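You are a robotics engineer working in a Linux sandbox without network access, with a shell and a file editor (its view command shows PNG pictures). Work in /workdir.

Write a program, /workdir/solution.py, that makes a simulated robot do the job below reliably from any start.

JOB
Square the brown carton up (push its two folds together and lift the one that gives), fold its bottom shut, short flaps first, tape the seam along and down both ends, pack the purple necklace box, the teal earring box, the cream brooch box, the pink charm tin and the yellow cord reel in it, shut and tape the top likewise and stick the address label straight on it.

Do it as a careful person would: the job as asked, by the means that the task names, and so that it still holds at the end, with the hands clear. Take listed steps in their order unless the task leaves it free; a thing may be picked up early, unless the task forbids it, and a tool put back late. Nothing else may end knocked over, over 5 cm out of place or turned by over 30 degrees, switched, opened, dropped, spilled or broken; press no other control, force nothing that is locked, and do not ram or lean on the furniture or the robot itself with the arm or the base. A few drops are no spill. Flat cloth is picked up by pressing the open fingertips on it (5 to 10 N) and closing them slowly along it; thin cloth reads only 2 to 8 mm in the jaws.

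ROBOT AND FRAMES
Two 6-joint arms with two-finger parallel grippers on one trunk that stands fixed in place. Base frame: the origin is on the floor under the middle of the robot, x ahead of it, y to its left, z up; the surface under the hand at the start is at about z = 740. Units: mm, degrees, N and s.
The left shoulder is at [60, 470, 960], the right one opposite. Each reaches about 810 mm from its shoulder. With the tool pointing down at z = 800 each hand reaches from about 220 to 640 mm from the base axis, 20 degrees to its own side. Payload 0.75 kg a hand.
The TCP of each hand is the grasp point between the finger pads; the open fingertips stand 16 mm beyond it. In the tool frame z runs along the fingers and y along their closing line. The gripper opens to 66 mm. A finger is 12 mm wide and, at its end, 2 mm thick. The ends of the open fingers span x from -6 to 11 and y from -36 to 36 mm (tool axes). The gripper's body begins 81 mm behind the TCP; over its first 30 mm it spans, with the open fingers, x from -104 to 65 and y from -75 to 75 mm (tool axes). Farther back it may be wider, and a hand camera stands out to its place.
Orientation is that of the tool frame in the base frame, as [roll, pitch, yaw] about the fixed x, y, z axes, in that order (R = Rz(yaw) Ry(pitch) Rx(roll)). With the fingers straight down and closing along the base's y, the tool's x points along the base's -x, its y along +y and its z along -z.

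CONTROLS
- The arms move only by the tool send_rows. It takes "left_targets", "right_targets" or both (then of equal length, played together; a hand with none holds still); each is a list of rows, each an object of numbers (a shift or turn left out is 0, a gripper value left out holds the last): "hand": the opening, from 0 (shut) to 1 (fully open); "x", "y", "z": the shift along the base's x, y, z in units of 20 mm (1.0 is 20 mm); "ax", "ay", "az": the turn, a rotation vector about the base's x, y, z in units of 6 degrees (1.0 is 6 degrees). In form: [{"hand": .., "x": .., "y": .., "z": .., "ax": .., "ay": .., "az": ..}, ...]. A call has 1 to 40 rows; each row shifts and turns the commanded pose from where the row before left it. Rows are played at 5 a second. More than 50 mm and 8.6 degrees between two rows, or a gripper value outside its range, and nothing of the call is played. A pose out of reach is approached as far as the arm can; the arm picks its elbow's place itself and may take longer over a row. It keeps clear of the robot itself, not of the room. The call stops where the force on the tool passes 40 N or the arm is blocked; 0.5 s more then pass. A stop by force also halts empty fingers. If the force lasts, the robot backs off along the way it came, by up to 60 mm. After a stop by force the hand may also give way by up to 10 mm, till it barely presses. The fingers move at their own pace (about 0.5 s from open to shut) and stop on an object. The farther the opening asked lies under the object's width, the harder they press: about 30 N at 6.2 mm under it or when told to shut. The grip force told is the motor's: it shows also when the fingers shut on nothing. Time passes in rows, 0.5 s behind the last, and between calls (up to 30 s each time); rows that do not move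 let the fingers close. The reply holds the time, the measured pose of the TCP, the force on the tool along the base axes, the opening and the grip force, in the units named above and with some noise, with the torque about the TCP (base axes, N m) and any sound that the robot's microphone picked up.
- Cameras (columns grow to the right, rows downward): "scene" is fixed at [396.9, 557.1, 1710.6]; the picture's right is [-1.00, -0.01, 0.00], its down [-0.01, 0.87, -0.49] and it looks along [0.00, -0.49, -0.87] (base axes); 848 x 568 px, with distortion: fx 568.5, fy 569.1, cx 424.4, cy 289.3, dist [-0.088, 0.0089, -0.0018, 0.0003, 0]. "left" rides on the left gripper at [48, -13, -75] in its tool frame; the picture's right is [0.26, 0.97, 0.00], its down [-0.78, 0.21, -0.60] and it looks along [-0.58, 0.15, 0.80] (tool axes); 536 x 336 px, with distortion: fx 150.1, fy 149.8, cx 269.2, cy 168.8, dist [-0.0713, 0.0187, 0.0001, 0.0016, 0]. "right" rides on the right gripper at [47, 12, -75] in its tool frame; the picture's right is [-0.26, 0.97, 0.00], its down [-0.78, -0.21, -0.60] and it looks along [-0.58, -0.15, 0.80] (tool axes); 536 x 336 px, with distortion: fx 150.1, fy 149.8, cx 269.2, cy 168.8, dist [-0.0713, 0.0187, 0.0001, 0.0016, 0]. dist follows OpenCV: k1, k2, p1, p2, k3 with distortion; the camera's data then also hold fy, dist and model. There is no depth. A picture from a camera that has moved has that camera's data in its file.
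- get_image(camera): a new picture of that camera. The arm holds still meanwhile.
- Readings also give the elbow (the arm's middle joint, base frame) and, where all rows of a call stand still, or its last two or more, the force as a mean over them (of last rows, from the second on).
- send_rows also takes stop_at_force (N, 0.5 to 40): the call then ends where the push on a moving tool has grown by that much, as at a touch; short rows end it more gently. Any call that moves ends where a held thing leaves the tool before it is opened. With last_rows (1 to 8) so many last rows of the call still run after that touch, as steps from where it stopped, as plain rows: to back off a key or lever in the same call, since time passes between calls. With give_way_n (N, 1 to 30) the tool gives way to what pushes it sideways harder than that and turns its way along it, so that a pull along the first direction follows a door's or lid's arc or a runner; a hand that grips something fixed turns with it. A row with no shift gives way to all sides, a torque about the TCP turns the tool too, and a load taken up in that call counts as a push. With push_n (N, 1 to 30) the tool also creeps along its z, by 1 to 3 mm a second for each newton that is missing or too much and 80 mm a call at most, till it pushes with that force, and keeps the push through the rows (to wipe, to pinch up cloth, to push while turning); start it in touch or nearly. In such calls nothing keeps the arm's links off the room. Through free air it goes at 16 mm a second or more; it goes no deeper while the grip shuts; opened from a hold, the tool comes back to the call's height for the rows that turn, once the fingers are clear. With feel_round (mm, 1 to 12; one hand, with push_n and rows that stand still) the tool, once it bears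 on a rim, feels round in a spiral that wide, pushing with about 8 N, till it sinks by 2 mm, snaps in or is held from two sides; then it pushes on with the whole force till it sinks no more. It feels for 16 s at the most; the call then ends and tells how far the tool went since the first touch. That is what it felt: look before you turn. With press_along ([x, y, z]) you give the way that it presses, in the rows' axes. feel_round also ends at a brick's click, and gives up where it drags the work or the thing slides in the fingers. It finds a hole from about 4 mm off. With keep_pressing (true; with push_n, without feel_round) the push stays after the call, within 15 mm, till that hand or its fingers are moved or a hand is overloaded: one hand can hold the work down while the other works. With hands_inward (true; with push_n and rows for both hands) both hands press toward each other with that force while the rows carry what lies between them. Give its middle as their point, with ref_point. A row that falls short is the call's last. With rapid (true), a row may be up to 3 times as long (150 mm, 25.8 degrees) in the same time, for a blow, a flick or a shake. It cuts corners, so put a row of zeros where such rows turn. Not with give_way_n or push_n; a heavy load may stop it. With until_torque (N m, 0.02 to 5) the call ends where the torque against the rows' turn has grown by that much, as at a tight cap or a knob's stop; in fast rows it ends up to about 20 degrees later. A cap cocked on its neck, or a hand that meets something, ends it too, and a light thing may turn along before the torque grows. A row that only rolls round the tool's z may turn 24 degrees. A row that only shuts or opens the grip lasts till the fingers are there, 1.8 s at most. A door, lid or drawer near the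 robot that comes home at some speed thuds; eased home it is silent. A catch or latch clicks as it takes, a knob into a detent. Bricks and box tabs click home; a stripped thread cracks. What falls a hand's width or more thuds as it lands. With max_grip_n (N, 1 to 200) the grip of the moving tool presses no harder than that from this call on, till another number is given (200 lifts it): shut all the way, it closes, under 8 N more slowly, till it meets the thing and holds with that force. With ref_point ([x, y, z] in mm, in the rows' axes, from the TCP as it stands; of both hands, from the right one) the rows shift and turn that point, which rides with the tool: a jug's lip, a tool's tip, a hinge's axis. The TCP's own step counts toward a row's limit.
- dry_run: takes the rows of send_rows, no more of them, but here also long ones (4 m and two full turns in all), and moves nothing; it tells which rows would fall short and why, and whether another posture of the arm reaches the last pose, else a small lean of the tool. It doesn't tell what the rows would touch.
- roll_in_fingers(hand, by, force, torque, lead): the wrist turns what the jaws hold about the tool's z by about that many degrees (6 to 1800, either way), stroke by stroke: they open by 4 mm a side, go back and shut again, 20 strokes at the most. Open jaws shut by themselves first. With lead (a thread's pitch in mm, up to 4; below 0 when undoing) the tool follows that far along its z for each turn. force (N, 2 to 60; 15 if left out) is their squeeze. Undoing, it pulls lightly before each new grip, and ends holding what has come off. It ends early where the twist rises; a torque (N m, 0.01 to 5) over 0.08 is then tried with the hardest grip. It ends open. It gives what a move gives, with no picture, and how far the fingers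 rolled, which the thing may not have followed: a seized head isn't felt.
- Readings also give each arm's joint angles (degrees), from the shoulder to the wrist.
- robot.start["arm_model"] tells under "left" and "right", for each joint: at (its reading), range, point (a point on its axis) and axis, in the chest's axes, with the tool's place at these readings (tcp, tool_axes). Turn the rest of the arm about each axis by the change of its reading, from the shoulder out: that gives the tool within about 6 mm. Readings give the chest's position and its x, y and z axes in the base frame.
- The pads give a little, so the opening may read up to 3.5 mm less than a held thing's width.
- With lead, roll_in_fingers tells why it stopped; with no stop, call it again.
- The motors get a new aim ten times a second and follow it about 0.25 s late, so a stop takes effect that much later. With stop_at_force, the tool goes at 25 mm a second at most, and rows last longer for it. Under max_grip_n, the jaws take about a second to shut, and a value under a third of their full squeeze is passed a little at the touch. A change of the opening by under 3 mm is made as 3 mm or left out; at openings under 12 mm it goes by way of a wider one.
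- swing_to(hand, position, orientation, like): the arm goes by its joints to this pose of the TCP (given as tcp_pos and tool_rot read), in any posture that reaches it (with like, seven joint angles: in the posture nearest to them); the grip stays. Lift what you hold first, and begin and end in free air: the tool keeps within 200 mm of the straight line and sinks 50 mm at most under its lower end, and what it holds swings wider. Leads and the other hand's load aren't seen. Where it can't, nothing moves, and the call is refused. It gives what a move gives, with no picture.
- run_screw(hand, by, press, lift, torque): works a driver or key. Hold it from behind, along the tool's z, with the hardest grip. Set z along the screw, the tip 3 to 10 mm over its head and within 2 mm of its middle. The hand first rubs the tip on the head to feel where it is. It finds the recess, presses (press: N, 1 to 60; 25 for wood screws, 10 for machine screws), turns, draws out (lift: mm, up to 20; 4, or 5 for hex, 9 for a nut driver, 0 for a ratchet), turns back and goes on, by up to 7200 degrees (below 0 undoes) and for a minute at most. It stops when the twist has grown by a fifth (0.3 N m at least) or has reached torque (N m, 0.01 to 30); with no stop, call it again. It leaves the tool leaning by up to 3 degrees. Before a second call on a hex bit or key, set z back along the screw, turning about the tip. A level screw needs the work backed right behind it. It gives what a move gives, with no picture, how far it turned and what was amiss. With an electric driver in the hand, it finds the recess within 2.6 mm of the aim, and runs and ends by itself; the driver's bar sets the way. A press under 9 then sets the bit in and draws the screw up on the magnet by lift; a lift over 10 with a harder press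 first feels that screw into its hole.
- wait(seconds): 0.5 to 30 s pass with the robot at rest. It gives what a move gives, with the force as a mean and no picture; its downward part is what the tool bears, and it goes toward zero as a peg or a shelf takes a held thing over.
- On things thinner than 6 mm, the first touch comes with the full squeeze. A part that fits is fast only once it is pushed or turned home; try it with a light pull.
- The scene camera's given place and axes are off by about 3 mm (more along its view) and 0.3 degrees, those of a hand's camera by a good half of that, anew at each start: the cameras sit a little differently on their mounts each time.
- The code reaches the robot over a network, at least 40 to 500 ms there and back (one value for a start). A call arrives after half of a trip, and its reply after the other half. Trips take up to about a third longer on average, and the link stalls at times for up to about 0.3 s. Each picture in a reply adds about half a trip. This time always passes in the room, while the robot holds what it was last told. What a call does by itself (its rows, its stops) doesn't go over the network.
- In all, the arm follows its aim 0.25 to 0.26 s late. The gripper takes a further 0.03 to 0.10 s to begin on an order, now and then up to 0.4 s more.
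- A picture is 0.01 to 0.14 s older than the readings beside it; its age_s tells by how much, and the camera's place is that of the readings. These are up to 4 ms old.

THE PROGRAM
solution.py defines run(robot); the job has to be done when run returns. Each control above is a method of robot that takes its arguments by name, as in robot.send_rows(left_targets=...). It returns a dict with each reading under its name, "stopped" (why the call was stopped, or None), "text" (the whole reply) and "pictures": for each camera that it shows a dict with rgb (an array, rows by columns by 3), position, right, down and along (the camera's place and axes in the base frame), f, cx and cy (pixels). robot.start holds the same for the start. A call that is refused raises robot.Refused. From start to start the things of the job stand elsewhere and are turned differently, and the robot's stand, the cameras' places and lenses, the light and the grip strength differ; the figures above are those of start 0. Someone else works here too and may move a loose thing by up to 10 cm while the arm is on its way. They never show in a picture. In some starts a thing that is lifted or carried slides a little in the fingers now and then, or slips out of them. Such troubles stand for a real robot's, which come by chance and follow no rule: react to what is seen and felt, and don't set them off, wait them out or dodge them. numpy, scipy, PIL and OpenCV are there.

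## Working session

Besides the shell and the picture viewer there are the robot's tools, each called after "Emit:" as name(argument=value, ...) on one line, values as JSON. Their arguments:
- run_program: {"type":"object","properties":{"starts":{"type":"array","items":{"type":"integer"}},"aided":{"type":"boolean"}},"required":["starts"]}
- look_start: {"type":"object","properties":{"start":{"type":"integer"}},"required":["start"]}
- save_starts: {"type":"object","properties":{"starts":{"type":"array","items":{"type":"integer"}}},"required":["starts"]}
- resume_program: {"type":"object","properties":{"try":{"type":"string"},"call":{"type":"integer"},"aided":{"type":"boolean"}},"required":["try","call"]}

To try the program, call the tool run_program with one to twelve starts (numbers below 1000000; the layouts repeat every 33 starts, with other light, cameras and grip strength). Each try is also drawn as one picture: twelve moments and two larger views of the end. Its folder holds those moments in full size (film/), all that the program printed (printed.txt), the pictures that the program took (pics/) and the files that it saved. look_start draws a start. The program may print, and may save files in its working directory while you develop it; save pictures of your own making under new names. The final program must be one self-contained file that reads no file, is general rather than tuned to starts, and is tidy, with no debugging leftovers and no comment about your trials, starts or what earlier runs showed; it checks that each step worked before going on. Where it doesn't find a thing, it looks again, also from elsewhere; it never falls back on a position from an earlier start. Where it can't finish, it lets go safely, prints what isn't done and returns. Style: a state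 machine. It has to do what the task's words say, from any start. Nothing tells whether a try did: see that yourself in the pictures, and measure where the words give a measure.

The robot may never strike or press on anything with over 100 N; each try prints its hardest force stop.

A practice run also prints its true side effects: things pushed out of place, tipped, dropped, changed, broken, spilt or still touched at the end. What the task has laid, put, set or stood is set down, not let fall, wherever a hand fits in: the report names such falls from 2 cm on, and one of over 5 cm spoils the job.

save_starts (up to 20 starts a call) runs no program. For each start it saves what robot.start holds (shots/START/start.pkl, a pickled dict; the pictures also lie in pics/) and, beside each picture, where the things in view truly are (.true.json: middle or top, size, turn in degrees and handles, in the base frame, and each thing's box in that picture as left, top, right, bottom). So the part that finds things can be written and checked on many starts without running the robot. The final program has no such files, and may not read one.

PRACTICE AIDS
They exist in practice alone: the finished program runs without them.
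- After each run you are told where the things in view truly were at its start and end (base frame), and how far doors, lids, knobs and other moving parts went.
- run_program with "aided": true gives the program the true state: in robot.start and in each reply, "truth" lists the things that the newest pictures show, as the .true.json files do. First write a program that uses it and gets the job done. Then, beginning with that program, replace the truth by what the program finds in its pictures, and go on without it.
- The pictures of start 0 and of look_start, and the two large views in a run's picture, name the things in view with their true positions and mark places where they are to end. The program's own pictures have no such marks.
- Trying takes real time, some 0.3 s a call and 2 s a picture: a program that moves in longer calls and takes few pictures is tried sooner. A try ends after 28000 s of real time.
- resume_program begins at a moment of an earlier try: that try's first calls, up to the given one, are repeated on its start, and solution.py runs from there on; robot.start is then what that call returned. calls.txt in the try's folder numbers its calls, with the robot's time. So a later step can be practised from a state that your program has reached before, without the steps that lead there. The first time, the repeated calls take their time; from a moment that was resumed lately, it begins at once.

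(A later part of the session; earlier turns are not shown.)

```bash
cd /workdir; cat src/eyes.py src/edges.py
```

```text
from edges import *

# ---------------------------------------------------------------- finding things

# A tint is how the logarithm of a colour differs from the table's: in brightness, in red less green, and in green less blue.
TINTING = np.array([[1 / 3, 1, 0], [1 / 3, -1, 1], [1 / 3, 0, -1]])
RED, WHITE, BROWN, DARK = (-0.55, 0.7, -0.14), (0.23, -0.12, -0.19), (-0.24, 0.06, 0.06), (-0.78, -0.13, -0.25)
TOPS = ((-0.41, 0.2, -0.49), (-0.34, -0.69, -0.23), WHITE, WHITE, DARK)
MARKS = {name: [(SHAPES[name][0], tint)] for name, tint in zip(GOODS, TOPS)}
MARKS.update(carton=[(Box(np.eye(4), (LENGTH + WIDTH, HEIGHT + 2 * FLAP, 8)), BROWN)],
             gun=[(SHAPES["gun"][0], RED), (SHAPES["gun"][3], RED)],
             label=[(SHAPES["label"][0], WHITE), (block((60, 82), (-55, 55), (-1, 0)), DARK)],
             board=[(SHAPES["board"][0], (-0.27, -0.09, -0.24))])
OUTLINES = dict(SHAPES, gun=SHAPES["gun"][:4], board=[Box(np.eye(4), (180, 290, 11))], easel=SHAPES["easel"][:1])
HEIGHTS = dict(carton=6.0, gun=29.0, label=75.0, board=5.5)       # of the middles of things above the table
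CELL = 4.0
EVERYWHERE = vec(180, -700), vec(780, 560)


def likeness(views, P, tint):
    """How like a tint the pictures show some points to be, from 0 to 1, and how well they show them."""
    total, weights = np.zeros(P.shape[:-1]), np.full(P.shape[:-1], 0.01)
    for view in views:
        uv, way = view.project(P), view.T[:3, 3] - P
        off = ((view.sample(view.log, uv) - view.table) @ TINTING - tint) / (vec(0.13, 0.05, 0.05) + 0.25 * np.abs(tint))
        far = np.linalg.norm(way, axis=-1)
        weight = view.sees(uv) * np.minimum(view.f[0] / far, 0.7) * (np.maximum(way[..., 2], 0) / far) ** 2
        total, weights = total + weight * np.exp(-0.5 * (off * off).sum(-1)), weights + weight
    return total / weights, weights


def stencil(box, turn):
    """Weights that add up a map inside the footprint of a turned box, less what lies just round it."""
    size = math.ceil((np.linalg.norm(box.T[:2, 3]) + np.linalg.norm(box.half[:2]) + 14) / CELL)
    steps = np.arange(-size, size + 1) * CELL
    P = np.dstack([*np.meshgrid(steps, steps), np.zeros((len(steps),) * 2)]) @ rot(Z, turn) + Z * box.T[2, 3]
    distance = box.distance(P)
    inside, ring = distance < 0, (distance > 2) & (distance < 14)
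    return inside / inside.sum() - 0.7 * ring / ring.sum()


def spot(views, name, height, area, taken):
    """The few poses at which the colours of a thing are best seen in an area, each with its score."""
    xs, ys = (np.arange(a, b, CELL) for a, b in zip(*area))
    P = np.dstack([*np.meshgrid(xs, ys), np.zeros((len(ys), len(xs)))])
    marks = MARKS[name]
    turns = range(0, 360 if len(marks) > 1 else 1 if marks[0][0].drum else 180, 10)
    scores = 0
    for box, tint in marks:
        like = likeness(views, P + Z * (height + box.T[2, 3] + box.half[2]), tint)[0]
        for other in taken:
            like[other.distance(P + Z * other.T[2, 3]) < 0] = 0
        scores = scores + np.array([cv2.filter2D(like, -1, stencil(box, turn), borderType=cv2.BORDER_CONSTANT) for turn in turns]) / len(marks)
    out = []
    for _ in range(3):
        k, row, column = np.unravel_index(scores.argmax(), scores.shape)
        if scores.max() > max([0.12] + [0.5 * score for _, score in out]):
            out.append((pose(P[row, column] + Z * height, rot(Z, turns[k])), scores.max()))
        scores[:, np.linalg.norm(P - P[row, column], axis=-1) < marks[0][0].half[0] + 15] = 0
    return out


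def flat_carton(T):
    """The flat carton on a footprint; the end toward the robot is to be its bottom."""
    along = T[:3, 0] * np.sign(T[1, 0])
    return Carton(pose(T[:3, 3], np.column_stack([along, Z, np.cross(along, Z)])))


def outline(name, T):
    return flat_carton(T).boxes() if name == "carton" else [part.moved(T) for part in OUTLINES[name]]


def stance(carton, x):
    """The carton slid over the table, and then perhaps with its corners and its upper flaps bent."""
    out = carton.copy(slid(carton.T, x), carton.corner + sum(x[3:4]))
    for wall, by in zip(WALLS, x[4:]):
        out.flaps[upper(carton), wall] += by
    return out.settled()


def read_flaps(views, carton, others):
    """The standing carton with each of its upper flaps at the angle that the pictures bear out best."""
    end = upper(carton)
    for wall in LONG + SHORT:
        k, expected = 4 + list(carton.flaps).index((end, wall)), carton.flaps[end, wall]
        rest = carton.boxes()
        flap, scores = rest.pop(k), {}
        for angle in range(-85, 106, 5):
            box = Box(carton.flap(end, wall, angle) @ pose(Z * FLAP / 2), 2 * flap.half)
            gains = Edges(views, lambda _: [box], np.zeros(0), rest + others, 12).gains(1.5)
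            scores[angle] = (gains - 0.1).sum() - 0.04 * min(abs(angle - expected), 40)
        carton.flaps[end, wall] = max(scores, key=scores.get)
    return carton


class Eyes:
    """Takes the pictures, and keeps the room's things where the pictures show them."""

    def __init__(self, hands):
        self.hands, self.arm, self.room, self.things = hands, hands.arm, hands.room, hands.room.things
        self.seats = unpack(0 * ERROR_SPREAD)[1]
        self.tables = {}

    def look(self, *cameras):
        if set(cameras) & set(SIDE):
            self.hands.call("wait", seconds=0.5)
        return [self.toned(self.take(camera)) for camera in cameras]

    def take(self, camera):
        return View(camera, self.hands.call("get_image", camera=camera)["pictures"][camera], self.arm, self.seats[camera])

    def toned(self, view):
        """Notes in a picture what colour the table has in it."""
        P = np.stack(np.meshgrid(np.arange(250, 800, 12.0), np.arange(-660, 520, 12.0), TABLE), -1).reshape(-1, 3)
        for box in self.room.boxes(("table", "unknown")):
            P = P[~box.hides(view.T[:3, 3], P + Z)]
        uv = view.project(P)
        colours = view.sample(view.log, uv)[view.sees(uv)]
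        if len(colours) > 150:
            self.tables[view.camera] = np.median(colours[colours.mean(1) >= np.median(colours.mean(1))], 0)
        view.table = self.tables.get(view.camera, np.log(vec(210, 170, 120)))
        return view

    def others(self, *names):
        return self.room.boxes(("table", "platform", "odds") + names)

    def around(self, name, margin):
        P = np.vstack([box.frame(100) for box in self.things[name].boxes()])[:, :2]
        return P.min(0) - margin, P.max(0) + margin

    def find(self, name, views, area=EVERYWHERE, least=0.025):
        """Looks for a thing in an area by its colours, and lays its edges on those in the pictures. Tells whether it is there."""
        others = self.others(name, "feeder" if name == "label" else name)
        height = TABLE + (HEIGHTS[name] if name in HEIGHTS else SHAPES[name][0].half[2] + 2 * HEIGHTS["board"])
        top, found = least, None
        for T, colour in spot(views, name, height, area, [box for box in others if name in GOODS and box.name != "board"]):
            if name in GOODS and self.room.ground(SHAPES[name][0].moved(T)) == TABLE:
                T[2, 3] = TABLE + SHAPES[name][0].half[2]
            seen = fit(views, lambda x: outline(name, slid(T, x)), (12, 12, 10), others, 10 if name in GOODS else 14)
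            if colour * seen.share > top:
                top, found = colour * seen.share, slid(T, seen.x)
        self.note("find", name, found, top)
        if found is not None:
            self.put(name, found)
        return found is not None

    def put(self, name, T):
        if name == "carton":
            self.things[name] = flat_carton(T)
            return
        for part in (name, "feeder")[:1 + (name == "label")]:
            self.things.setdefault(part, Thing(part, T)).T = T

    def survey(self, views):
        """Learns the robot's errors and the places of the things from many pictures. Gives the things that it does not find."""
        offsets, self.seats = unpack(calibrate(views))
        for side, arm in self.arm.items():
            arm.offsets, arm.stand = offsets[side], np.eye(4)
        views = [self.toned(view) for view in views]
        starts = [pose((700, y, TABLE), rot(Z, turn)) for y in (-120, 0, 120) for turn in (-15, 0, 15)]
        seen, T = max(((fit(views, lambda x: outline("easel", slid(T, x)), (60, 70, 10), (), 30, 4), T) for T in starts), key=lambda pair: pair[0].score)
        self.note("easel", slid(T, seen.x)[:2, 3], heading(slid(T, seen.x)[:3, 0]), seen.share)
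        self.put("easel", slid(T, seen.x))
        missing = [name for name in ("gun", "label", "carton", "board") if not self.find(name, views)]
        missing = missing or [name for name in GOODS if not (self.find(name, views, self.around("board", 0)) or self.find(name, views))]
        if not missing:
            self.level(views)
        return missing

    def level(self, views):
        """Finds how high the robot truly stands, and how it leans, from the heights of the things on the table."""
        names = GOODS + ("gun", "label", "carton")
        poses = [self.things[name].T for name in names]
        poses[-1] = pose(poses[-1][:3, 3], rot(Z, heading(poses[-1][:3, 0])))

        def stand(x):
            return pose((400, 0, TABLE + x[0]), from_rotvec((x[1], x[2], 0))) @ pose((-400, 0, -TABLE))

        def moved(x):
            return [slid(T, by) for T, by in zip(poses, x[3:].reshape(-1, 3))]

        x = np.zeros(3 + 3 * len(names))
        for _ in range(2):
            x = polish(views, lambda x: [box for name, T in zip(names, moved(x)) for box in outline(name, T)], x,
                       np.diag(np.r_[0.1, 10, 10, np.full(3 * len(names), 0.05)]), self.things["feeder"].boxes(), 12,
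                       lambda x: [stand(x) @ view.T for view in views])
        self.note("stand", x[:3])
        for name, T in zip(names, moved(x)):
            self.put(name, T)
        for arm in self.arm.values():
            arm.stand = stand(x)

    def thing(self, name, *cameras):
        """Looks for a thing where it was, then round about, then everywhere. Tells whether it is found."""
        views = self.look(*cameras)
        return self.find(name, views, self.around(name, 20), 0.04) or self.find(name, views, self.around(name, 130)) or self.find(name, views)

    def nearest(self, views, guesses, reach):
        """The one of some guesses at the carton that fits the pictures best when it is slid by up to reach."""
        others = self.others("carton")
        starts = [guess.copy(shifted(guess.T, (x, y, 0))) for guess in guesses
                  for x, y in itertools.product(range(-reach, reach + 1, 40), repeat=2) if math.hypot(x, y) <= reach + 10]
        fits = [fit(views, lambda x: stance(start, x).boxes(), (25, 25, 12), others, 18) for start in starts]
        return max(((seen, stance(start, seen.x)) for seen, start in zip(fits, starts)), key=lambda pair: pair[0].score)[1]

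    def carton(self, views, guesses, flaps):
        """The carton as some pictures show it, with or without its upper flaps measured; None if they don't show it."""
        others, top, found = self.others("carton"), 0.12, None
        for reach in (0, 120):
            carton, spread = self.nearest(views, guesses, reach), (5, 5, 2, 10)
            if flaps and carton.stands():
                carton, spread = read_flaps(views, carton, others), spread + (6, 6, 6, 6)
            seen = fit(views, lambda x: stance(carton, x).boxes(), spread, others, 12, 0 if carton.stands() else 1)
            if seen.share > top:
                top, found = seen.share, stance(carton, seen.x)
            if top > (0.22 if carton.stands() else 0.19) and gap(found.T, guesses[0].T)[0] < 14:
                break
        self.note("carton", found, top, reach)
        return found

    def held(self, side):
        """Measures how a thing sits in a hand, where it may swing or slide. Tells whether it is seen there."""
        arm = self.arm[side]
        views, was = self.look("scene", side), arm.at @ arm.hold
        pivot = pose(arm.at[:3, 3], was[:3, :3])

        def placed(x):
            return pivot @ nudge(x) @ inv(pivot) @ was

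        name = arm.load.name
        others = self.others() + arm.load.boxes(was)[len(OUTLINES[name]):]
        for wide in (1, 2):
            seen = fit(views, lambda x: outline(name, placed(x)), wide * vec(6, 4, 5, 6, 8, 12), others, 6, 6)
            self.note("held", name, placed(seen.x), seen.x, seen.share)
            if seen.share > 0.17:
                arm.hold = inv(arm.at) @ placed(seen.x)
                return True
        return False

    def shows(self, views, P, tint):
        """Whether some points have a tint, as far as the pictures show them."""
        like, weights = likeness(views, P, tint)
        self.note("shows", like @ weights / weights.sum(), weights.mean())
        return like @ weights > 0.25 * weights.sum()

    def label_on(self, views, T):
        """The pose of the label if it lies flat near a pose, else None."""
        seen = fit(views, lambda x: outline("label", slid(T, x)), (30, 25, 15), (), 10, 4)
        P = apply(slid(T, seen.x), [(x, y, 0) for x in range(-20, 51, 10) for y in range(-30, 31, 10)])
        self.note("label", slid(T, seen.x), seen.share)
        return slid(T, seen.x) if seen.share > 0.15 and self.shows(views, P, WHITE) else None

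    def tape_on(self, views, carton):
        """Whether a strip of another colour than the card runs all along the carton's seam."""
        P = apply(seam_frame(carton), np.stack(np.meshgrid(np.linspace(-95, 95, 11), (-45, -10, 10, 45), 0), -1)[:, :, 0])
        contrasts = []
        for view in views:
            uv = view.project(P)
            tints = view.sample(view.log, uv) @ TINTING
            contrasts.append(np.linalg.norm(tints[[1, 2]] - tints[[0, 3]], axis=-1).min(0) * view.sees(uv).all(0))
        self.note("tape", np.max(contrasts, 0) * 10)
        return np.mean(np.max(contrasts, 0) > 0.12) > 0.8
from sight import *

# ---------------------------------------------------------------- fitting shapes to pictures

Fit = collections.namedtuple("Fit", "x score share")
STEPS = np.arange(-16, 17)


class Edges:
    """The edges of a shape that some pictures show, and how they move in them with the unknowns of the shape and the cameras."""

    def __init__(self, views, shape, x, others, spacing, places=None):
        boxes = shape(x)
        units = [unit_edges(tuple(np.round(2 * box.half / spacing).astype(int)), box.drum) for box in boxes]
        variants = [x] + [x + d for d in np.eye(len(x)) / 100]
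        clouds = [np.vstack([apply(box.T, rows[:, 0] * box.half) for box, rows in zip(shape(y), units)]) for y in variants]
        seats = np.array([places(y) if places else [view.T for view in views] for y in variants])
        way, *faces = np.vstack([rows[:, 1:] @ box.T[:3, :3].T for box, rows in zip(boxes, units)]).transpose(1, 0, 2)
        P, self.sights, slopes, scales = clouds[0], [], [np.zeros((0, len(x)))], [np.zeros(0)]
        for view, seat in zip(views, seats.swapaxes(0, 1)):
            eye = seat[0, :3, 3]
            far = np.linalg.norm(P - eye, axis=1)
            first, second = (((eye - P) * face).sum(1) > 0 for face in faces)
            shown = (first != second) | first & ((faces[0] * faces[1]).sum(1) < 0.5)
            shown &= view.sees(view.project(P, seat[0])) & (np.abs((way * (P - eye)).sum(1)) < 0.95 * far)
            for box in boxes + list(others):
                shown[shown] = ~box.hides(eye, P[shown])
            if shown.any():
                uv, *moved = (view.project(cloud[shown], T) for cloud, T in zip(clouds, seat))
                normal = (view.project(P[shown] + way[shown] / 10, seat[0]) - uv) @ [[0, 1], [-1, 0]]
                normal /= np.linalg.norm(normal, axis=1, keepdims=True) + 1e-9
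                self.sights.append((view, uv, normal))
                slopes.append(((np.reshape(moved, (-1,) + uv.shape) - uv) * normal).sum(-1).T * 100)
                scales.append(view.f[0] / far[shown])
        self.slopes = np.vstack(slopes)
        self.slack = np.hypot(0.7, 0.8 * np.concatenate(scales))

    def strengths(self, step):
        """How strong an edge lies at each of some steps across each point, from 0 to 1."""
        out, done = [np.zeros((0, len(STEPS)))], 0
        for view, uv, normal in self.sights:
            stride = step[done:done + len(uv), None, None]
            line = uv[:, None] + normal[:, None] * stride * STEPS[:, None]
            across, along = normal[:, None] * np.maximum(stride / 2, 0.75), normal[:, None] @ [[0, 1], [-1, 0]]
            a, b = (sum(view.sample(view.soft, line + across * sign + along * k) for k in (-2, 0, 2)) / 3 for sign in (1, -1))
            change = (a - b) / ((a + b).mean(1, keepdims=True) / 2 + 12)
            out.append(np.sqrt(3 * change.var(-1) + change.mean(-1) ** 2) * view.sees(line))
            done += len(uv)
        change = np.vstack(out)
        return change / (change + 0.12)

    def crests(self):
        """Where the pictures have edges near each point, in units of its slack, and how strong they are."""
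        strength = self.strengths(self.slack / 2)
        before, here, after = strength[:, :-2], strength[:, 1:-1], strength[:, 2:]
        shift = (after - before) / (2 * np.maximum(2 * here - before - after, 1e-6))
        return (STEPS[1:-1] + np.clip(shift, -0.5, 0.5)) / 2, np.where((here > before) & (here >= after) & (np.minimum(before, after) > 0), here, 0)

    def gains(self, loose=1.0):
        """For each point, how much better than by chance it lies on an edge."""
        offs, heights = self.crests()
        on, *beside = ((heights * np.exp(-0.5 * ((offs - by) / loose) ** 2)).max(1) for by in (0, -6, -4, 4, 6))
        return on - np.mean(beside, axis=0)


def polish(views, shape, x, stiffness, others, spacing, places=None):
    """Draws a shape onto the edges that lie near it, while a stiffness holds its unknowns toward nought."""
    for loose in (1.8, 1.0):
        edges = Edges(views, shape, x, others, spacing, places)
        offs, heights = edges.crests()
        slopes, move = edges.slopes / edges.slack[:, None], 0 * x
        for _ in range(6):
            off = offs - (slopes @ move)[:, None]
            near = heights * np.exp(-0.5 * (off / loose) ** 2)
            pick = np.arange(len(off)), near.argmax(1)
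            weighted = slopes * near[pick][:, None]
            move += np.linalg.solve(weighted.T @ slopes + stiffness, weighted.T @ off[pick] - stiffness @ (x + move))
        x = x + move
    return x


def fit(views, shape, spread, others=(), spacing=12.0, rounds=3):
    """Finds the unknowns, each within its spread of nought, that lay a shape's edges on those in the pictures."""
    spread = np.asarray(spread, float)
    x, rng = np.zeros(len(spread)), np.random.default_rng(0)
    for reach in (spread / 15 ** (k / rounds) for k in range(rounds)):
        edges = Edges(views, shape, x, others, spacing)
        if len(edges.slack) < 6:
            return Fit(x, 0.0, 0.0)
        step = np.maximum(np.abs(edges.slopes) @ reach / 14, 0.6)
        table = cv2.GaussianBlur(cv2.dilate(edges.strengths(step), np.ones((1, 1 + 2 * (len(x) > 3)))), (5, 1), 1.0)
        tries = np.vstack([0 * x, rng.uniform(-reach, reach, (min(12 ** len(x), 6000), len(x)))])
        cells = np.clip(np.rint(tries @ edges.slopes.T / step).astype(int) - STEPS[0], 0, len(STEPS) - 1)
        x = x + tries[table[np.arange(len(step)), cells].sum(1).argmax()]
    x = polish(views, shape, x, np.diag(4 / spread ** 2), others, spacing)
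    gains = Edges(views, lambda _: shape(x), x[:0], others, spacing).gains()
    return Fit(x, gains.sum(), gains.sum() / (len(gains) + 10))


def slid(T, x):
    """A pose slid over the table and turned about the upright through its own middle."""
    return pose(T[:3, 3] + [x[0], x[1], 0], rot(Z, x[2]) @ T[:3, :3])
```

```bash
cd /workdir; cat src/dev.py src/mock.py
```

```text
"""Development helpers: resumable state, truth, printing."""
import pickle, os, time, json, sys, traceback
from job import *
from scipy.optimize import least_squares
np.set_printoptions(precision=1, suppress=True, linewidth=200, legacy='1.25')
NAMES = {'purple necklace box':'necklace box','teal earring box':'earring box','cream brooch box':'brooch box','pink charm tin':'charm tin','yellow cord reel':'cord reel','grey project board':'board','red tape gun':'gun','address label':'label'}
fm = lambda v, m='%.0f': ','.join(m % x for x in np.ravel(v))
def key(r):
    return '/workdir/states/%s_%s_%s.pkl' % (r['t'], '_'.join(map(str, r['left_tcp_pos'])), '_'.join(map(str, r['right_tcp_pos'])))
def nearest(r):
    want = np.array([r['t'], *r['left_tcp_pos'], *r['right_tcp_pos']]); c = []
    for f in os.listdir('/workdir/states'):
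        d = np.abs(np.array(f[:-4].split('_'), float) - want)
        if d[0] < 0.35 and d[1:].max() < 1.2: c.append((round(d[0], 1) + (d[1:].max() > 0.55), -os.path.getmtime('/workdir/states/' + f), f))
    return '/workdir/states/' + min(c)[2]
def txt(a):
    if isinstance(a, dict): return '{' + ' '.join(f'{str(k)[:1]}:{txt(v)}' for k, v in a.items()) + '}'
    if isinstance(a, np.ndarray): return fm(a, '%.1f')
    if isinstance(a, float): return '%.1f' % a
    return str(a)
class Bot(Mover):
    n = 0
    def __getstate__(s): return {k: v for k, v in s.__dict__.items() if k not in ('robot', 'reply')}
    def call(s, name, **kw):
        s.n += 1
        if not hasattr(s, 'heard'): s.heard = collections.Counter()
        r = super().call(name, **kw)
        for l in r['text'].split('\n'):
            if 'heard' in l and 'rip' not in l: print(f'    [{s.n}]', l)
        return r
    def play(s, *a, **kw):
        r = super().play(*a, **kw)
        if r: print(f'    [{s.n}] STOP', r[:400 if 'FULL' in os.environ else 90])
        return r
    def show(s, tag='', hands='lr'):
        out = f'  [{s.n}] {tag}'
        for h in SIDE:
            if h[0] not in hands: continue
            a = s.arm[h]; T = a.at; G = a.goal
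            out += f' | {h[0].upper()} p={fm(T[:3,3])} e={fm(T[:3,3]-G[:3,3])} r={fm(to_rotvec(T[:3,:3]@G[:3,:3].T))} F={fm(a.force)} j={a.jaws:.0f}'
        print(out)
def gun_true(t, prior):
    c = np.array(t['centre']); h = np.array(t['handles'][0]) - c
    def res(v):
        R = from_rotvec(v) @ prior[:3, :3]
        return np.r_[R @ vec(-93.2, -17, 0) - h, np.degrees(np.arccos(np.clip(R[2, 2], -1, 1))) - t['tilt'], wrap(heading(R[:, 0]) - t['yaw']) * np.hypot(*R[:2, 0]), v * 0.05]
    return pose(c, from_rotvec(least_squares(res, vec(.1, .1, .1)).x) @ prior[:3, :3])
def carton_true(truth, guess=None):
    if guess is None:
        t = truth['brown carton']; A = rot(Z, t['yaw'] + 180) @ X; guess = Carton(pose(t['centre'], np.column_stack([A, Z, np.cross(A, Z)])))
    c = guess.copy(); T0 = c.T; obs = []
    for k, t in truth.items():
        if not k.startswith('brown carton') or 'inside' in k: continue
        w = k.split()[2:]
        if not w: obs.append(('wall', 'front', t))
        elif w[1] == 'wall':
            obs.append(('wall', w[0], t)); c.corner = t['now'] if w[0] != 'back' else 180 - t['now']
        else:
            e = TOP if w[1] == 'top' else BOTTOM; c.flaps[e, w[0]] = t['now']; obs.append((e, w[0], t))
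    if not obs: return c
    def res(v):
        c.T = pose(T0[:3, 3] + v[:3], from_rotvec(v[3:]) @ T0[:3, :3]); r = [v * 0.003]
        for e, w, t in obs:
            if e == 'wall': r.append(c.wall(w)[:3, 3] - t['centre'])
            else:
                F = c.flap(e, w); r += [F[:3, 3] - t['pivot'], apply(F, Z * FLAP / 2) - t['centre'], 60 * np.cross(F[:3, 0], t['axis'])]
        return np.concatenate(r)
    s = least_squares(res, np.ones(6) * 0.01); r = res(s.x); c.err = np.abs(r[6:]).max()
    return c
def ctxt(c): return f'c={fm(c.T[:3,3])} x={fm(c.T[:3,0],"%.2f")} z={fm(c.T[:3,2],"%.2f")} th={c.corner:.1f} B={fm([c.flaps[BOTTOM,w] for w in WALLS])} T={fm([c.flaps[TOP,w] for w in WALLS])}'
def true_things(truth):
    out = {}
    for k, t in truth.items():
        if k not in NAMES: continue
        n = NAMES[k]; out[n] = Thing(n, pose(t['centre'], rot(Z, t['yaw'] + 90 * (n == 'label'))), SHAPES[n]); out[n].tilt = t.get('tilt', 0)
        if n == 'label': out['feeder'] = Thing('feeder', out[n].T, SHAPES['feeder'])
    return out
class DevEyes(Eyes):
    truth = {}; all = None; G = np.eye(4)
    def look(s, *cams):
        s.truth = {}; return super().look(*cams)
    def take(s, cam):
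        r = s.hands.call('get_image', camera=cam); p = r['pictures'][cam]
        s.truth.update({t['name']: t for t in r.get('truth', [])}); s.all = dict(s.all or {}, **s.truth)
        nm = f'{s.hands.n:04d}{cam[0]}_{s.job.state}'
        cv2.imwrite(nm + '.png', p['rgb'][..., ::-1])
        pickle.dump(dict(pic={k: v for k, v in p.items() if k != 'rgb'}, truth=r.get('truth'), arm=s.hands.arm, things=s.things, error=s.seats[cam], G=s.G, guesses=s.job.guesses), open(nm + '.pkl', 'wb'))
        return View(cam, p, s.arm, s.seats[cam])
    def survey(s, views):
        s.quiet = True; m = super().survey(views); s.quiet = False
        json.dump(s.all, open('layout.json', 'w')); pickle.dump(s.things, open('things.pkl', 'wb'))
        print('grip', [s.arm[h].squeeze for h in SIDE])
        if s.all and not m:
            th = true_things(s.all); th['carton'] = carton_true(s.all); N = [n for n in th if n not in ('feeder', 'board')]
            A = np.array([th[n].T[:3, 3] for n in N]); B = np.array([s.things[n].T[:3, 3] for n in N])
            x = least_squares(lambda x: (apply(pose((x[0], x[1], 0), rot(Z, x[2])), A) - B)[:, :2].ravel(), [0, 0, 0.1], loss='cauchy').x
            s.G = pose((x[0], x[1], 0), rot(Z, x[2])); print('G', fm(x, '%.1f'), 'errors', ' '.join(fm(d) for d in (B - apply(s.G, A))[:, :2]))
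        return m
    quiet = False
    def note(s, kind, *a):
        n = f'    [{s.hands.n}]'
        if kind == 'carton':
            c, share, reach = a
            if c is None: print(n, 'CARTON NOT SEEN'); return
            out = ''
            if 'brown carton' in s.truth or any(k.startswith('brown carton') for k in s.truth):
                t = carton_true(s.truth, c.copy(inv(s.G) @ c.T)); t.T = s.G @ t.T; d = gap(t.T, c.T); e = upper(t); f = [c.flaps[e, w] - t.flaps[e, w] for w in WALLS]
                if d[0] > 4 or d[1] > 2 or abs(t.corner - c.corner) > 3 or (s.job.state == 'check' and c.stands() and e not in s.job.taped and np.abs(f).max() > 6): out = f'ERR {fm(c.T[:3,3]-t.T[:3,3])} {d[1]:.0f} th {c.corner-t.corner:.0f} fl {fm(f)}'
            if out or s.job.state in ('check', 'recover') or gap(c.T, s.things['carton'].T)[0] > 6:
                print(n, f'c={fm(c.T[:3,3])} yaw={heading(c.T[:3,0] if abs(c.T[2,0])<0.7 else c.T[:3,2]):.0f} th={c.corner:.0f} fl={fm([c.flaps[upper(c),w] for w in WALLS])} off=%.0f/%.0f' % gap(c.T, s.things['carton'].T), f'{share:.2f}' + '+' * (reach > 0), out)
        elif kind == 'find':
            name, T, top = a; t = true_things(s.truth).get(name)
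            if s.quiet:
                if top < 0.07: print(n, 'weak', name, '%.3f' % top)
            elif T is None: print(n, 'no', name)
            else:
                d = T[:3, 3] - apply(s.G, t.T[:3, 3]) if t else 0 * Z; m = np.linalg.norm(T[:3, 3] - s.things[name].T[:3, 3])
                if np.linalg.norm(d) > 4 or m > 5 or top < 0.06: print(n, name, 'ERR', fm(d), 'moved %.0f' % m, '%.3f' % top)
        elif kind == 'held':
            name, T, x, share = a; out = ''
            if name == 'gun' and 'red tape gun' in s.truth: out = 'ERR ' + fm(apply(T, ROLLER) - apply(s.G @ gun_true(s.truth['red tape gun'], T), ROLLER))
            elif name in true_things(s.truth): out = 'ERR ' + fm(T[:3, 3] - apply(s.G, true_things(s.truth)[name].T[:3, 3]))
            print(n, 'held', fm(x), '%.2f' % share, out)
        elif kind == 'label':
            S = inv(seam_frame(s.things['carton'])); L = S @ a[0]; t = s.truth.get('address label'); out = ''
            if t: out = f"true {fm(apply(S @ s.G, t['centre']))} yaw {wrap(t['yaw'] + heading((S @ s.G)[:3, 0]), 90):.0f} z {fm(t['foot_top_z'])}"
            print(n, 'label', fm(L[:2, 3]), 'yaw %.1f' % wrap(heading(L[:3, 0]), 180), '%.2f' % a[1], out)
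        else: print(n, kind, *(('%.2f' % x if isinstance(x, float) else txt(x)) for x in a))
def note(s, *a): print(f'    [{s.hands.n}]', *map(txt, a))
Job.note = note
def mark(job):
    """makes a moment that can be resumed"""
    if job.state in ('check', None): return
    job.hands.play({'left': [(job.arm['left'].aimed, job.arm['left'].push)]}, {}); job.eyes.truth = {}
    pickle.dump(job, open(key(job.hands.reply), 'wb'))
    print(f'[{job.hands.n}] t={job.hands.reply["t"]:.0f} {job.state}')
def begin(robot):
    if robot.start['t'] > 0:
        job = pickle.load(open(nearest(robot.start), 'rb')); job.hands.robot = robot; job.hands.reply = robot.start
        return job
    hands = Bot(robot)
    job = Job(hands, DevEyes(hands)); job.eyes.job = job
    return job
def drive(job, until=()):
    try:
        while job.state and job.state not in until:
            job.step(); mark(job)
    except Exception:
        print(traceback.format_exc()[-700:]); return False
    return True
CAMS = dict(left=([48, -13, -75], [[0.26, 0.97, 0], [-0.78, 0.21, -0.6], [-0.58, 0.15, 0.8]]), right=([47, 12, -75], [[-0.26, 0.97, 0], [-0.78, -0.21, -0.6], [-0.58, -0.15, 0.8]]))
def camera_pose(h, p, target, up=Z, low=22):
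    """tool pose with the camera at p, the target `low` degrees above the picture's middle"""
    u, _, vt = np.linalg.svd(np.column_stack(CAMS[h][1])); C = u @ vt @ rot(X, low)
    a = unit(target - p); d = unit(-up + a * (up @ a)); W = np.column_stack([np.cross(d, a), d, a])
    return place(CAMS[h][0], p, W @ C.T)
"""A kinematic stand-in for the robot, to check reach and clearance offline."""
from dev import *
class MockHands(Mover):
    n = 0; rows = 0
    def __init__(s, start):
        s.robot = None; s.reply = dict(start, text=''); s.arm = {side: Arm(side, start) for side in SIDE}; s.room = Room(s.arm); s.worst = {}; s.heard = collections.Counter()
    def play(s, joints, jaws, lag=1.0, **o):
        for side, v in jaws.items(): s.arm[side].opening = v
        s.n += 1; s.rows += len(next(iter(joints.values()))) + 3
        for side, run in joints.items():
            a = s.arm[side]; Q = np.array([q for q, p in run])
            s.keep('ease ' + side[0], s.room.ease(side, Q))
            s.keep('jump ' + side[0], 40 - np.abs(np.diff(np.vstack([a.aimed, Q]), axis=0)).max())
            names = {}
            for b in s.room.boxes(('carton', 'table')): names.setdefault(b.name, []).append(b)
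            s.keep('self ' + side[0], s.room.clearance(side, Q, []).min())
            for n, bs in names.items(): s.keep(n + ' ' + side[0], s.room.clearance(side, Q, bs, most=20).min() if s.room.clearance(side, Q, [], most=20).min() >= 20 else 99)
            o = other(side); Qo = [q for q, p in joints[o]] if o in joints else [s.arm[o].aimed] * len(Q)
            s.keep('arms', min(s.room.clearance(side, Q[i], body(s.arm[o], Qo[i]))[0] for i in range(0, len(Q), 2)))
        for side, run in joints.items():
            a = s.arm[side]; a.aimed = run[-1][0].copy(); a.q = a.aimed.copy(); a.raw = forward(side, a.q)[0]; a.push = run[-1][1]
            a.jaws = a.opening; a.force = 0 * Z; a.lost = False
        s.heard.update(rip=3, snap=1)
    def touch(s, way, most, left=None, right=None, **o): return s.move(left=left, right=right) or True
    def keep(s, k, v): s.worst[k] = min(s.worst.get(k, 99), v)
    def show(s, *a, **k): pass
class MockEyes:
    def __init__(s, hands, truth): s.hands = hands; s.things = hands.room.things; s.truth = truth
    def look(s, *a): return [0]
    def survey(s, views):
        if 'carton' in s.truth: s.things.update(s.truth); return
        s.things.update(true_things(s.truth)); s.things['carton'] = carton_true(s.truth); s.things['easel'] = Thing('easel', pose((690, -50, TABLE)))
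    def carton(s, *a, **k): return s.things['carton']
    def thing(s, *a): return True
    def held(s, *a, **k): return True
    def tape_on(s, *a): return True
    def shows(s, *a): return False
    def label_on(s, v, T): return T
Job.seize = lambda s, w, *sides, **o: s.hands.grip(**{h: w for h in sides})
def layout(n):
    if os.path.exists(f'/workdir/layouts/{n}.pkl'): return pickle.load(open(f'/workdir/layouts/{n}.pkl', 'rb'))
    out = json.load(open(f'/workdir/layouts/{n}.json'))
    out.setdefault('red tape gun', dict(centre=[440, -305, 769], yaw=0))
    if 'grey project board' not in out:
        t=out['purple necklace box']; out['grey project board']=dict(centre=list(vec(*t['centre'][:2],745)+rot(Z,t['yaw'])@vec(5.3,-105.3,0)),yaw=t['yaw']+3)
    return out
def mock(n, until=('finish',), verbose=True, limit=8):
    hands = MockHands(pickle.load(open(f'/workdir/shots/{n}/start.pkl', 'rb'))); job = Job(hands, MockEyes(hands, layout(n))); job.note = (lambda *a: print('     ', *map(txt, a))) if 'NOTE' in os.environ else lambda *a: None
    seen = collections.Counter()
    while job.state and job.state not in until:
        hands.worst = {}; st = job.state; t = time.time(); r0 = hands.rows
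        job.tries[st, len(job.taped), len(job.packed)] += 1
        try: job.state = getattr(job, st)()
        except Trouble as e: print(n, st, 'TROUBLE', e); break
        seen[st] += 1
        if st != 'check' and seen[st] > 9: print(n, st, 'LOOP'); break
        bad = {k: round(v) for k, v in hands.worst.items() if v < (limit if k[:4] != 'ease' else 2) and not ('goods' in st and k[:-2] in GOODS and v > -11) and k[:-2] not in dict(fetch_gun=['gun'], fetch_label=['label', 'feeder']).get(st, ())}
        if verbose or bad: print(n, st, bad, '%.1fs cpu, %.0f s' % (time.time() - t, (hands.rows - r0) / 5) if verbose else '')
    return job
if __name__ == '__main__':
    for n in eval(sys.argv[1]): mock(n, sys.argv[2].split(',') if len(sys.argv) > 2 else ('finish',), len(sys.argv) > 3)
```

```bash
cd /workdir; cat src/arms.py src/ways.py
```

```text
from bodies import *

# ---------------------------------------------------------------- arms

FRICTION = vec(0.15, 0.42, 0.05, 0.15, 0.22, 0.2)      # degrees by which a moving joint trails its aim
LOAD_FRICTION = vec(0, 0.09, 0.13, 0, 0, 0)            # and per N m of its load
SAG = vec(0, 0.16, 0.12, 0.45, 0.3, 0)                 # degrees per N m of gravity
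GIVE = vec(0.355, 0.16, 0.12, 0.55, 0.3, 3.0)           # degrees per N m that the tool puts on its work


class Trouble(Exception):
    """A step did not work."""


def gravity(side, q):
    """Rough torque (N m) that the arm's own weight puts on each joint."""
    T, elbow, wrist = forward(side, q)
    axes = jacobian(side, q)[3:].T
    s = shoulder(side)
    masses = [((s + elbow) / 2, 0.8, 1), ((elbow + wrist) / 2, 0.9, 2), (wrist + T[:3, 2] * 90 - T[:3, 0] * 15, 0.9, 5)]
    return np.array([sum(axes[j] @ np.cross((c - p) / 1000, -9.81 * m * Z) for c, m, last in masses if j <= last)
                     for j, p in enumerate([s, s, elbow, wrist, wrist, wrist])])


class Arm:
    """One arm: turns true poses of the tool into commands, and its readings into true poses."""

    def __init__(self, side, reply):
        self.side = side
        self.offsets, self.stand = np.zeros(6), np.eye(4)
        self.read(reply)
        self.opening = OPEN
        self.drift = np.zeros(6)
        self.push = np.zeros(3)
        self.command = forward(side, self.q - SAG * gravity(side, self.q))[0]
        self.aimed = self.q.copy()
        self.lost = False
        self.load, self.hold, self.weight = None, None, 0.0

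    def read(self, reply):
        s = self.side
        self.raw = pose(reply[s + "_tcp_pos"], Rotation.from_euler("xyz", reply[s + "_tool_rot"], degrees=True).as_matrix())
        self.q = np.delete(np.array(reply[s + "_joint angles"], float), 2)
        self.force = np.array(reply.get(s + "_mean force", reply[s + "_force"]), float)
        self.torque = np.array(reply[s + "_torque"], float)
        self.jaws = reply[s + "_finger_gap"]
        self.squeeze = reply[s + "_gripper_force"]

    def true(self, q):
        return self.stand @ forward(self.side, q + self.offsets)[0]

    @property
    def at(self):
        """Where the tool truly is."""
        return self.true(self.q) @ inv(forward(self.side, self.q)[0]) @ self.raw

    @property
    def goal(self):
        """Where the tool was last sent."""
        return self.true(self.aimed)

    def solve(self, T):
        """Joint readings that put the tool at a true pose; None if it is out of reach."""
        q = inverse(self.side, inv(self.stand) @ T)
        if q is None:
            return None
        q -= self.offsets
        return q if np.all(q > JOINT_LO + [1, 1, 12, 1, 1, 1]) and np.all(q < JOINT_HI - 1.5) else None

    def plan(self, run, lag=1.0):
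        """Commands for a run of joint readings and pushes, with friction and sag allowed for."""
        out, last, drift = [], self.aimed, self.drift
        for q, push in run:
            drift = np.clip(drift + (q - last) / 0.2, -1, 1)
            g = gravity(self.side, q)
            lead = lag * drift * (FRICTION + LOAD_FRICTION * np.abs(g)) - SAG * g
            lead += GIVE * np.degrees((push + self.weight * Z) @ jacobian(self.side, q)[:3]) / 1000
            out.append((forward(self.side, q + lead)[0], q, drift, push))
            last = q
        return out

    def halted(self, way, reason):
        """A touch leaves the command on its way, as far as the tool got; other stops make it the measured pose."""
        if "measured one" in reason:
            self.command = self.raw.copy()
        else:
            fine = [blend(A, B, s) for A, B in zip(way, way[1:]) for s in np.linspace(0, 1, 8)]
            lead = way[0][:3, 3] - forward(self.side, self.aimed)[0][:3, 3]
            ahead = unit(way[-1][:3, 3] - way[0][:3, 3] + 1e-9)
            here = shifted(self.raw, lead - ahead * (lead @ ahead))
            self.command = min(fine, key=lambda T: np.dot(gap(T, here), (1, 0.5)))
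        self.aimed = self.q.copy()
        self.push = np.zeros(3)
        self.lost = True

    def resync(self):
        """In free air, what the tool is off its aim tells how far the robot's command has strayed."""
        aimed = forward(self.side, self.aimed)[0]
        self.command = pose(self.command[:3, 3] + self.raw[:3, 3] - aimed[:3, 3],
                            self.command[:3, :3] @ aimed[:3, :3].T @ self.raw[:3, :3])
        self.aimed = self.q.copy()
        self.lost = False


class Hands:
    """Moves one or both arms along true poses."""

    def __init__(self, robot):
        self.robot = robot
        self.reply = robot.start
        self.arm = {side: Arm(side, robot.start) for side in SIDE}
        self.heard = collections.Counter()

    def call(self, name, **arguments):
        try:
            reply = getattr(self.robot, name)(**arguments)
        except self.robot.Refused as refusal:
            raise Trouble(str(refusal)) from refusal
        if "t" in reply:
            self.reply = reply
            for arm in self.arm.values():
                arm.read(reply)
            self.heard.update(re.findall(r"\w+", " ".join(re.findall(r"heard: (.*)", reply["text"]))))
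        return reply

    def play(self, joints, jaws, lag=1.0, **options):
        """Plays runs of joint readings. Gives the reason if the robot stopped."""
        plans = {s: self.arm[s].plan(run, lag) for s, run in joints.items()}
        steps = {s: [] for s in plans}
        last = {s: self.arm[s].command for s in plans}
        for i in range(len(next(iter(plans.values())))):
            n = max(max(d / 48, a / 8.4) for d, a in (gap(last[s], plans[s][i][0]) for s in plans))
            n = max(1, math.ceil(n))
            for s in plans:
                steps[s] += [(blend(last[s], plans[s][i][0], (k + 1) / n),) + plans[s][i][1:] for k in range(n)]
                last[s] = plans[s][i][0]
        for s, opening in jaws.items():
            self.arm[s].opening = opening
        count = len(next(iter(steps.values())))
        size = math.ceil(count / math.ceil(count / 40))
        for i in range(0, count, size):
            ways = {s: [self.arm[s].command] + [step[0] for step in steps[s][i:i + size]] for s in steps}
            rows = {s + "_targets": [self.row(A, B, jaws.get(s)) for A, B in zip(w, w[1:])] for s, w in ways.items()}
            reply = self.call("send_rows", **rows, **options)
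            for s in steps:
                arm = self.arm[s]
                if reply["stopped"]:
                    arm.halted(ways[s], reply["stopped"])
                else:
                    arm.command, arm.aimed, arm.drift, arm.push = steps[s][i:i + size][-1]
                    arm.lost |= "push_n" in options or "give_way_n" in options
            if reply["stopped"]:
                for arm in self.arm.values():
                    if "measured one" in reply["stopped"]:
                        arm.halted(None, reply["stopped"])
                return reply["stopped"]
        return None

    @staticmethod
    def row(A, B, opening):
        shift = (B[:3, 3] - A[:3, 3]) / 20
        turn = to_rotvec(B[:3, :3] @ A[:3, :3].T) / 6
        row = dict(zip(("x", "y", "z", "ax", "ay", "az"), (round(float(v), 5) for v in (*shift, *turn))))
        if opening is not None:
            row["hand"] = float(np.clip(opening / OPEN, 0, 1))
        return row

    def move(self, left=None, right=None, step=25.0, turn=7.0, jaws=None, rest=1, push=None, least=1, **options):
        """Takes the tools straight through true poses, at so many mm and degrees a row."""
        jaws = jaws or {}
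        ways = {s: w if isinstance(w, list) else [w] for s, w in (("left", left), ("right", right)) if w is not None}
        here = {s: self.arm[s].goal for s in SIDE if s in {*ways, *jaws, *(push or ())}}
        joints = {s: [self.arm[s].aimed] for s in here}
        for i in range(max([len(w) for w in ways.values()], default=0)):
            there = {s: ways[s][min(i, len(ways[s]) - 1)] if s in ways else here[s] for s in here}
            n = max(least, math.ceil(max(max(d / step, a / turn) for d, a in (gap(here[s], there[s]) for s in here)) - 1e-6))
            for s in here:
                for k in range(n):
                    T = blend(here[s], there[s], (k + 1) / n)
                    q = self.arm[s].solve(T)
                    if q is None:
                        raise Trouble(f"the {s} hand cannot reach {np.round(T[:3, 3])}")
                    joints[s].append(q)
            here = there
        runs = {}
        for s, run in joints.items():
            before = self.arm[s].push
            after = np.asarray((push or {}).get(s, before), float)
            run = run[1:] or run * least
            run = [(q, before + (after - before) * (k + 1) / len(run)) for k, q in enumerate(run)]
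            runs[s] = run + run[-1:] * rest
        if stopped := self.play(runs, jaws, **options):
            raise Trouble(stopped.partition(" (the")[0])

    def spread(self, routes, step):
        """Rows of joint readings, as many for each arm, that lead along routes."""
        runs = {s: [self.arm[s].aimed] for s in routes}
        for s, route in routes.items():
            for q in route:
                last = runs[s][-1]
                n = math.ceil(max(gap(forward(s, last)[0], forward(s, q)[0])[0], np.abs(q - last).max() * 5.5) / step)
                runs[s] += list(np.linspace(last, q, n + 1)[1:]) + [q]
        count = max(map(len, runs.values()))
        return {s: (run + run[-1:] * count)[1:count] for s, run in runs.items()}

    def glide(self, runs, jaws):
        return self.play({s: [(q, np.zeros(3)) for q in run] for s, run in runs.items()}, jaws)

    def grip(self, left=None, right=None, rest=3, **options):
        jaws = {s: v for s, v in (("left", left), ("right", right)) if v is not None}
        self.move(jaws=jaws, rest=rest, **options)

    def free(self, left=None, right=None, within=2.5, **options):
        """A move through free air that ends on the pose."""
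        ways = {s: w if isinstance(w, list) else [w] for s, w in (("left", left), ("right", right)) if w is not None}
        for attempt in range(3):
            self.move(**ways, **options)
            ways = {s: w[-1:] for s, w in ways.items() if gap(self.arm[s].at, w[-1])[0] > within or self.arm[s].lost}
            if not ways or attempt == 2:
                return
            for s in ways:
                self.arm[s].resync()

    def touch(self, way, most, left=None, right=None, **options):
        """From these poses the hands feel their way on, by so many mm at most. Tells whether all met something."""
        starts = {s: T for s, T in (("left", left), ("right", right)) if T is not None}
        self.move(**starts, step=6, **options)
        trail = {s: (self.arm[s].goal[:3, 3] - self.arm[s].at[:3, 3]) @ way for s in starts}
        for depth in np.arange(3, most + 1, 3):
            self.move(**{s: shifted(starts[s], way * depth) for s in trail}, rest=1)
            trail = {s: min(before, behind) for s, before in trail.items()
                     if (behind := (self.arm[s].goal[:3, 3] - self.arm[s].at[:3, 3]) @ way) < min(before, 1.5) + 3.5}
            if not trail:
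                return True
        return False
from room import *

# ---------------------------------------------------------------- ways of the hands

EDGE = vec(9, 0, 16)            # the edge of the fingertips that hooks under a fold
UPSIDE_DOWN, UPRIGHT = TABLE + HEIGHT / 2 + FLAP - 1, TABLE + HEIGHT / 2 + CARD / 2


def level(v):
    return unit(np.asarray(v) * [1, 1, 0])


def fingertips(p, R):
    return place(TIP, p, R)


def backed(T, by):
    return T @ pose(-Z * by)


def lying(crease, along, corner, roll):
    """The open tube on the crease between its front and right walls, with the front wall raised by roll."""
    x = along * cosd(roll) + Z * sind(roll)
    R = np.column_stack([x, np.cross(np.cross(along, Z), x), np.cross(along, Z)])
    return Carton(pose(crease + R @ (vec(LENGTH - WIDTH * cosd(corner), WIDTH * sind(corner), 0) / 2), R), corner)


def even_roll(corner):
    """The roll at which both folds of a lying tube are level."""
    return math.degrees(math.atan2(WIDTH * sind(corner), LENGTH + WIDTH * cosd(corner)))


def folds(carton):
    half = vec(LENGTH + WIDTH * cosd(carton.corner), -WIDTH * sind(carton.corner), 0) / 2
    return {side: apply(carton.T, half * SIDE[side]) for side in SIDE}


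def hooks(carton, leans, slack, heights=None):
    """Both hands with their fingertips under the folds of a lying tube."""
    along = np.cross(Z, level(carton.T[:3, 2]))
    out = {}
    for (side, p), lean in zip(folds(carton).items(), leans):
        way = along * SIDE[side]
        p = p + way * slack / 2
        p[2] = p[2] if heights is None else heights[side]
        out[side] = place(EDGE, p, aim(leaning(way, lean), x=-way))
    return out


def standing(place, seam, up):
    """The pose of the carton that stands on the table with one end up and its seam at this heading."""
    return pose((*place[:2], UPRIGHT if up == TOP else UPSIDE_DOWN), rot(Z, seam) @ np.diag([1, up, up]))


def seam_frame(carton):
    """The middle of the standing carton's upper face, with x along the seam and away from the robot."""
    x = level(carton.T[:3, 0]) * (1 if carton.T[0, 0] > 0 else -1)
    return pose(carton.T[:3, 3] + Z * (HEIGHT + CARD) / 2, rot(Z, heading(x)))


def upper(carton):
    return TOP if carton.T[2, 2] > 0 else BOTTOM


def on_flap(carton, wall, angle, radius, R, out=3.0, aside=0.0):
    """Fingertips on the outer face of an upper flap that stands at this angle."""
    return fingertips(apply(carton.flap(upper(carton), wall, angle), (aside, out, radius)), R)


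def tumble(carton, goal):
    """The carton on its way to a goal, a little above the table, and at last set down."""
    path = [carton.copy(blend(carton.T, goal, s)) for s in [*np.linspace(0, 1, 7), 1]]
    lows = [min(box.frame(300)[:, 2].min() for box in step.boxes()) for step in path]
    return [step.copy(shifted(step.T, Z * (TABLE + clear - low))) for step, low, clear in zip(path, lows, [12] * 7 + [-2])]


def clasp(carton, tilt=4.0):
    """Both hands with the ends of their fingers on the long walls. These hold only if they stand nearly square on them."""
    out = {}
    for side, roll, lean in (("left", 0, 4), ("right", 10, tilt)):
        wall = carton.wall(carton.facing(Y * SIDE[side], LONG))
        R = aim(-level(wall[:3, 1]), x=-Z) @ rot(Z, roll) @ rot(Y, lean)
        out[side] = place((-4, 0, 16), apply(wall, Y * CARD / 2) + Z * 15, R)
    return out


def withdrawn(poses, by):
    return {side: backed(T, by) for side, T in poses.items()}


def squeezing(poses, force):
    """Pushes of both hands toward each other."""
    way = unit(poses["right"][:3, 3] - poses["left"][:3, 3])
    return {side: way * SIDE[side] * force for side in SIDE}


def carried(poses, carton, path):
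    """The poses of hands that hold the carton on its way."""
    return [{side: step.T @ inv(carton.T) @ T for side, T in poses.items()} for step in path]


def gun_pose(seam, along, height, slant):
    """The tape gun with its roller over the seam; at a slant of 180 it hangs straight down."""
    x = Z * cosd(slant) + X * sind(slant)
    return seam @ place(ROLLER, (along, 0, height), np.column_stack([x, np.cross(-Y, x), -Y]))


def together(poses):
    """Turns a list of poses for both hands into a list for each hand."""
    return {side: [both[side] for both in poses] for side in poses[0]}


def ends(ways, index):
    return {side: way[index] for side, way in ways.items()}


def lifted(poses, by):
    return {side: shifted(T, Z * by) for side, T in poses.items()}


def best(choices, rate, enough=15.0):
    """The first choice that leaves enough room, or else the one that leaves most."""
    top, winner = -1e9, None
    for choice in choices:
        room = rate(choice)
        if room > top:
            top, winner = room, choice
        if room >= enough:
            break
    return winner, top


def pinch(pitch, slant, sign):
    """The fingertips on the free end of the label, in its frame: they bend it up by pitch and come at it aslant."""
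    return fingertips((-42, -0.4 * slant, 0), rot(Y, pitch) @ rot(Z, slant) @ aim(X, x=Y * sign))


def gaze(side, p, lean, toward, roll):
    """A pose to look from, given for the left hand and mirrored for the right."""
    way = rot(Z, toward * SIDE[side]) @ X
    return pose(np.multiply(p, [1, SIDE[side], 1]), rot(np.cross(way, Z), lean) @ rot(Z, roll * SIDE[side]) @ aim(-Z, x=X))


def watching(side, target, distance=350.0):
    """A hand that looks down at a point from its own side."""
    return place(Z * distance, target, aim(vec(0.2, -0.87 * SIDE[side], -1), x=Z))
```

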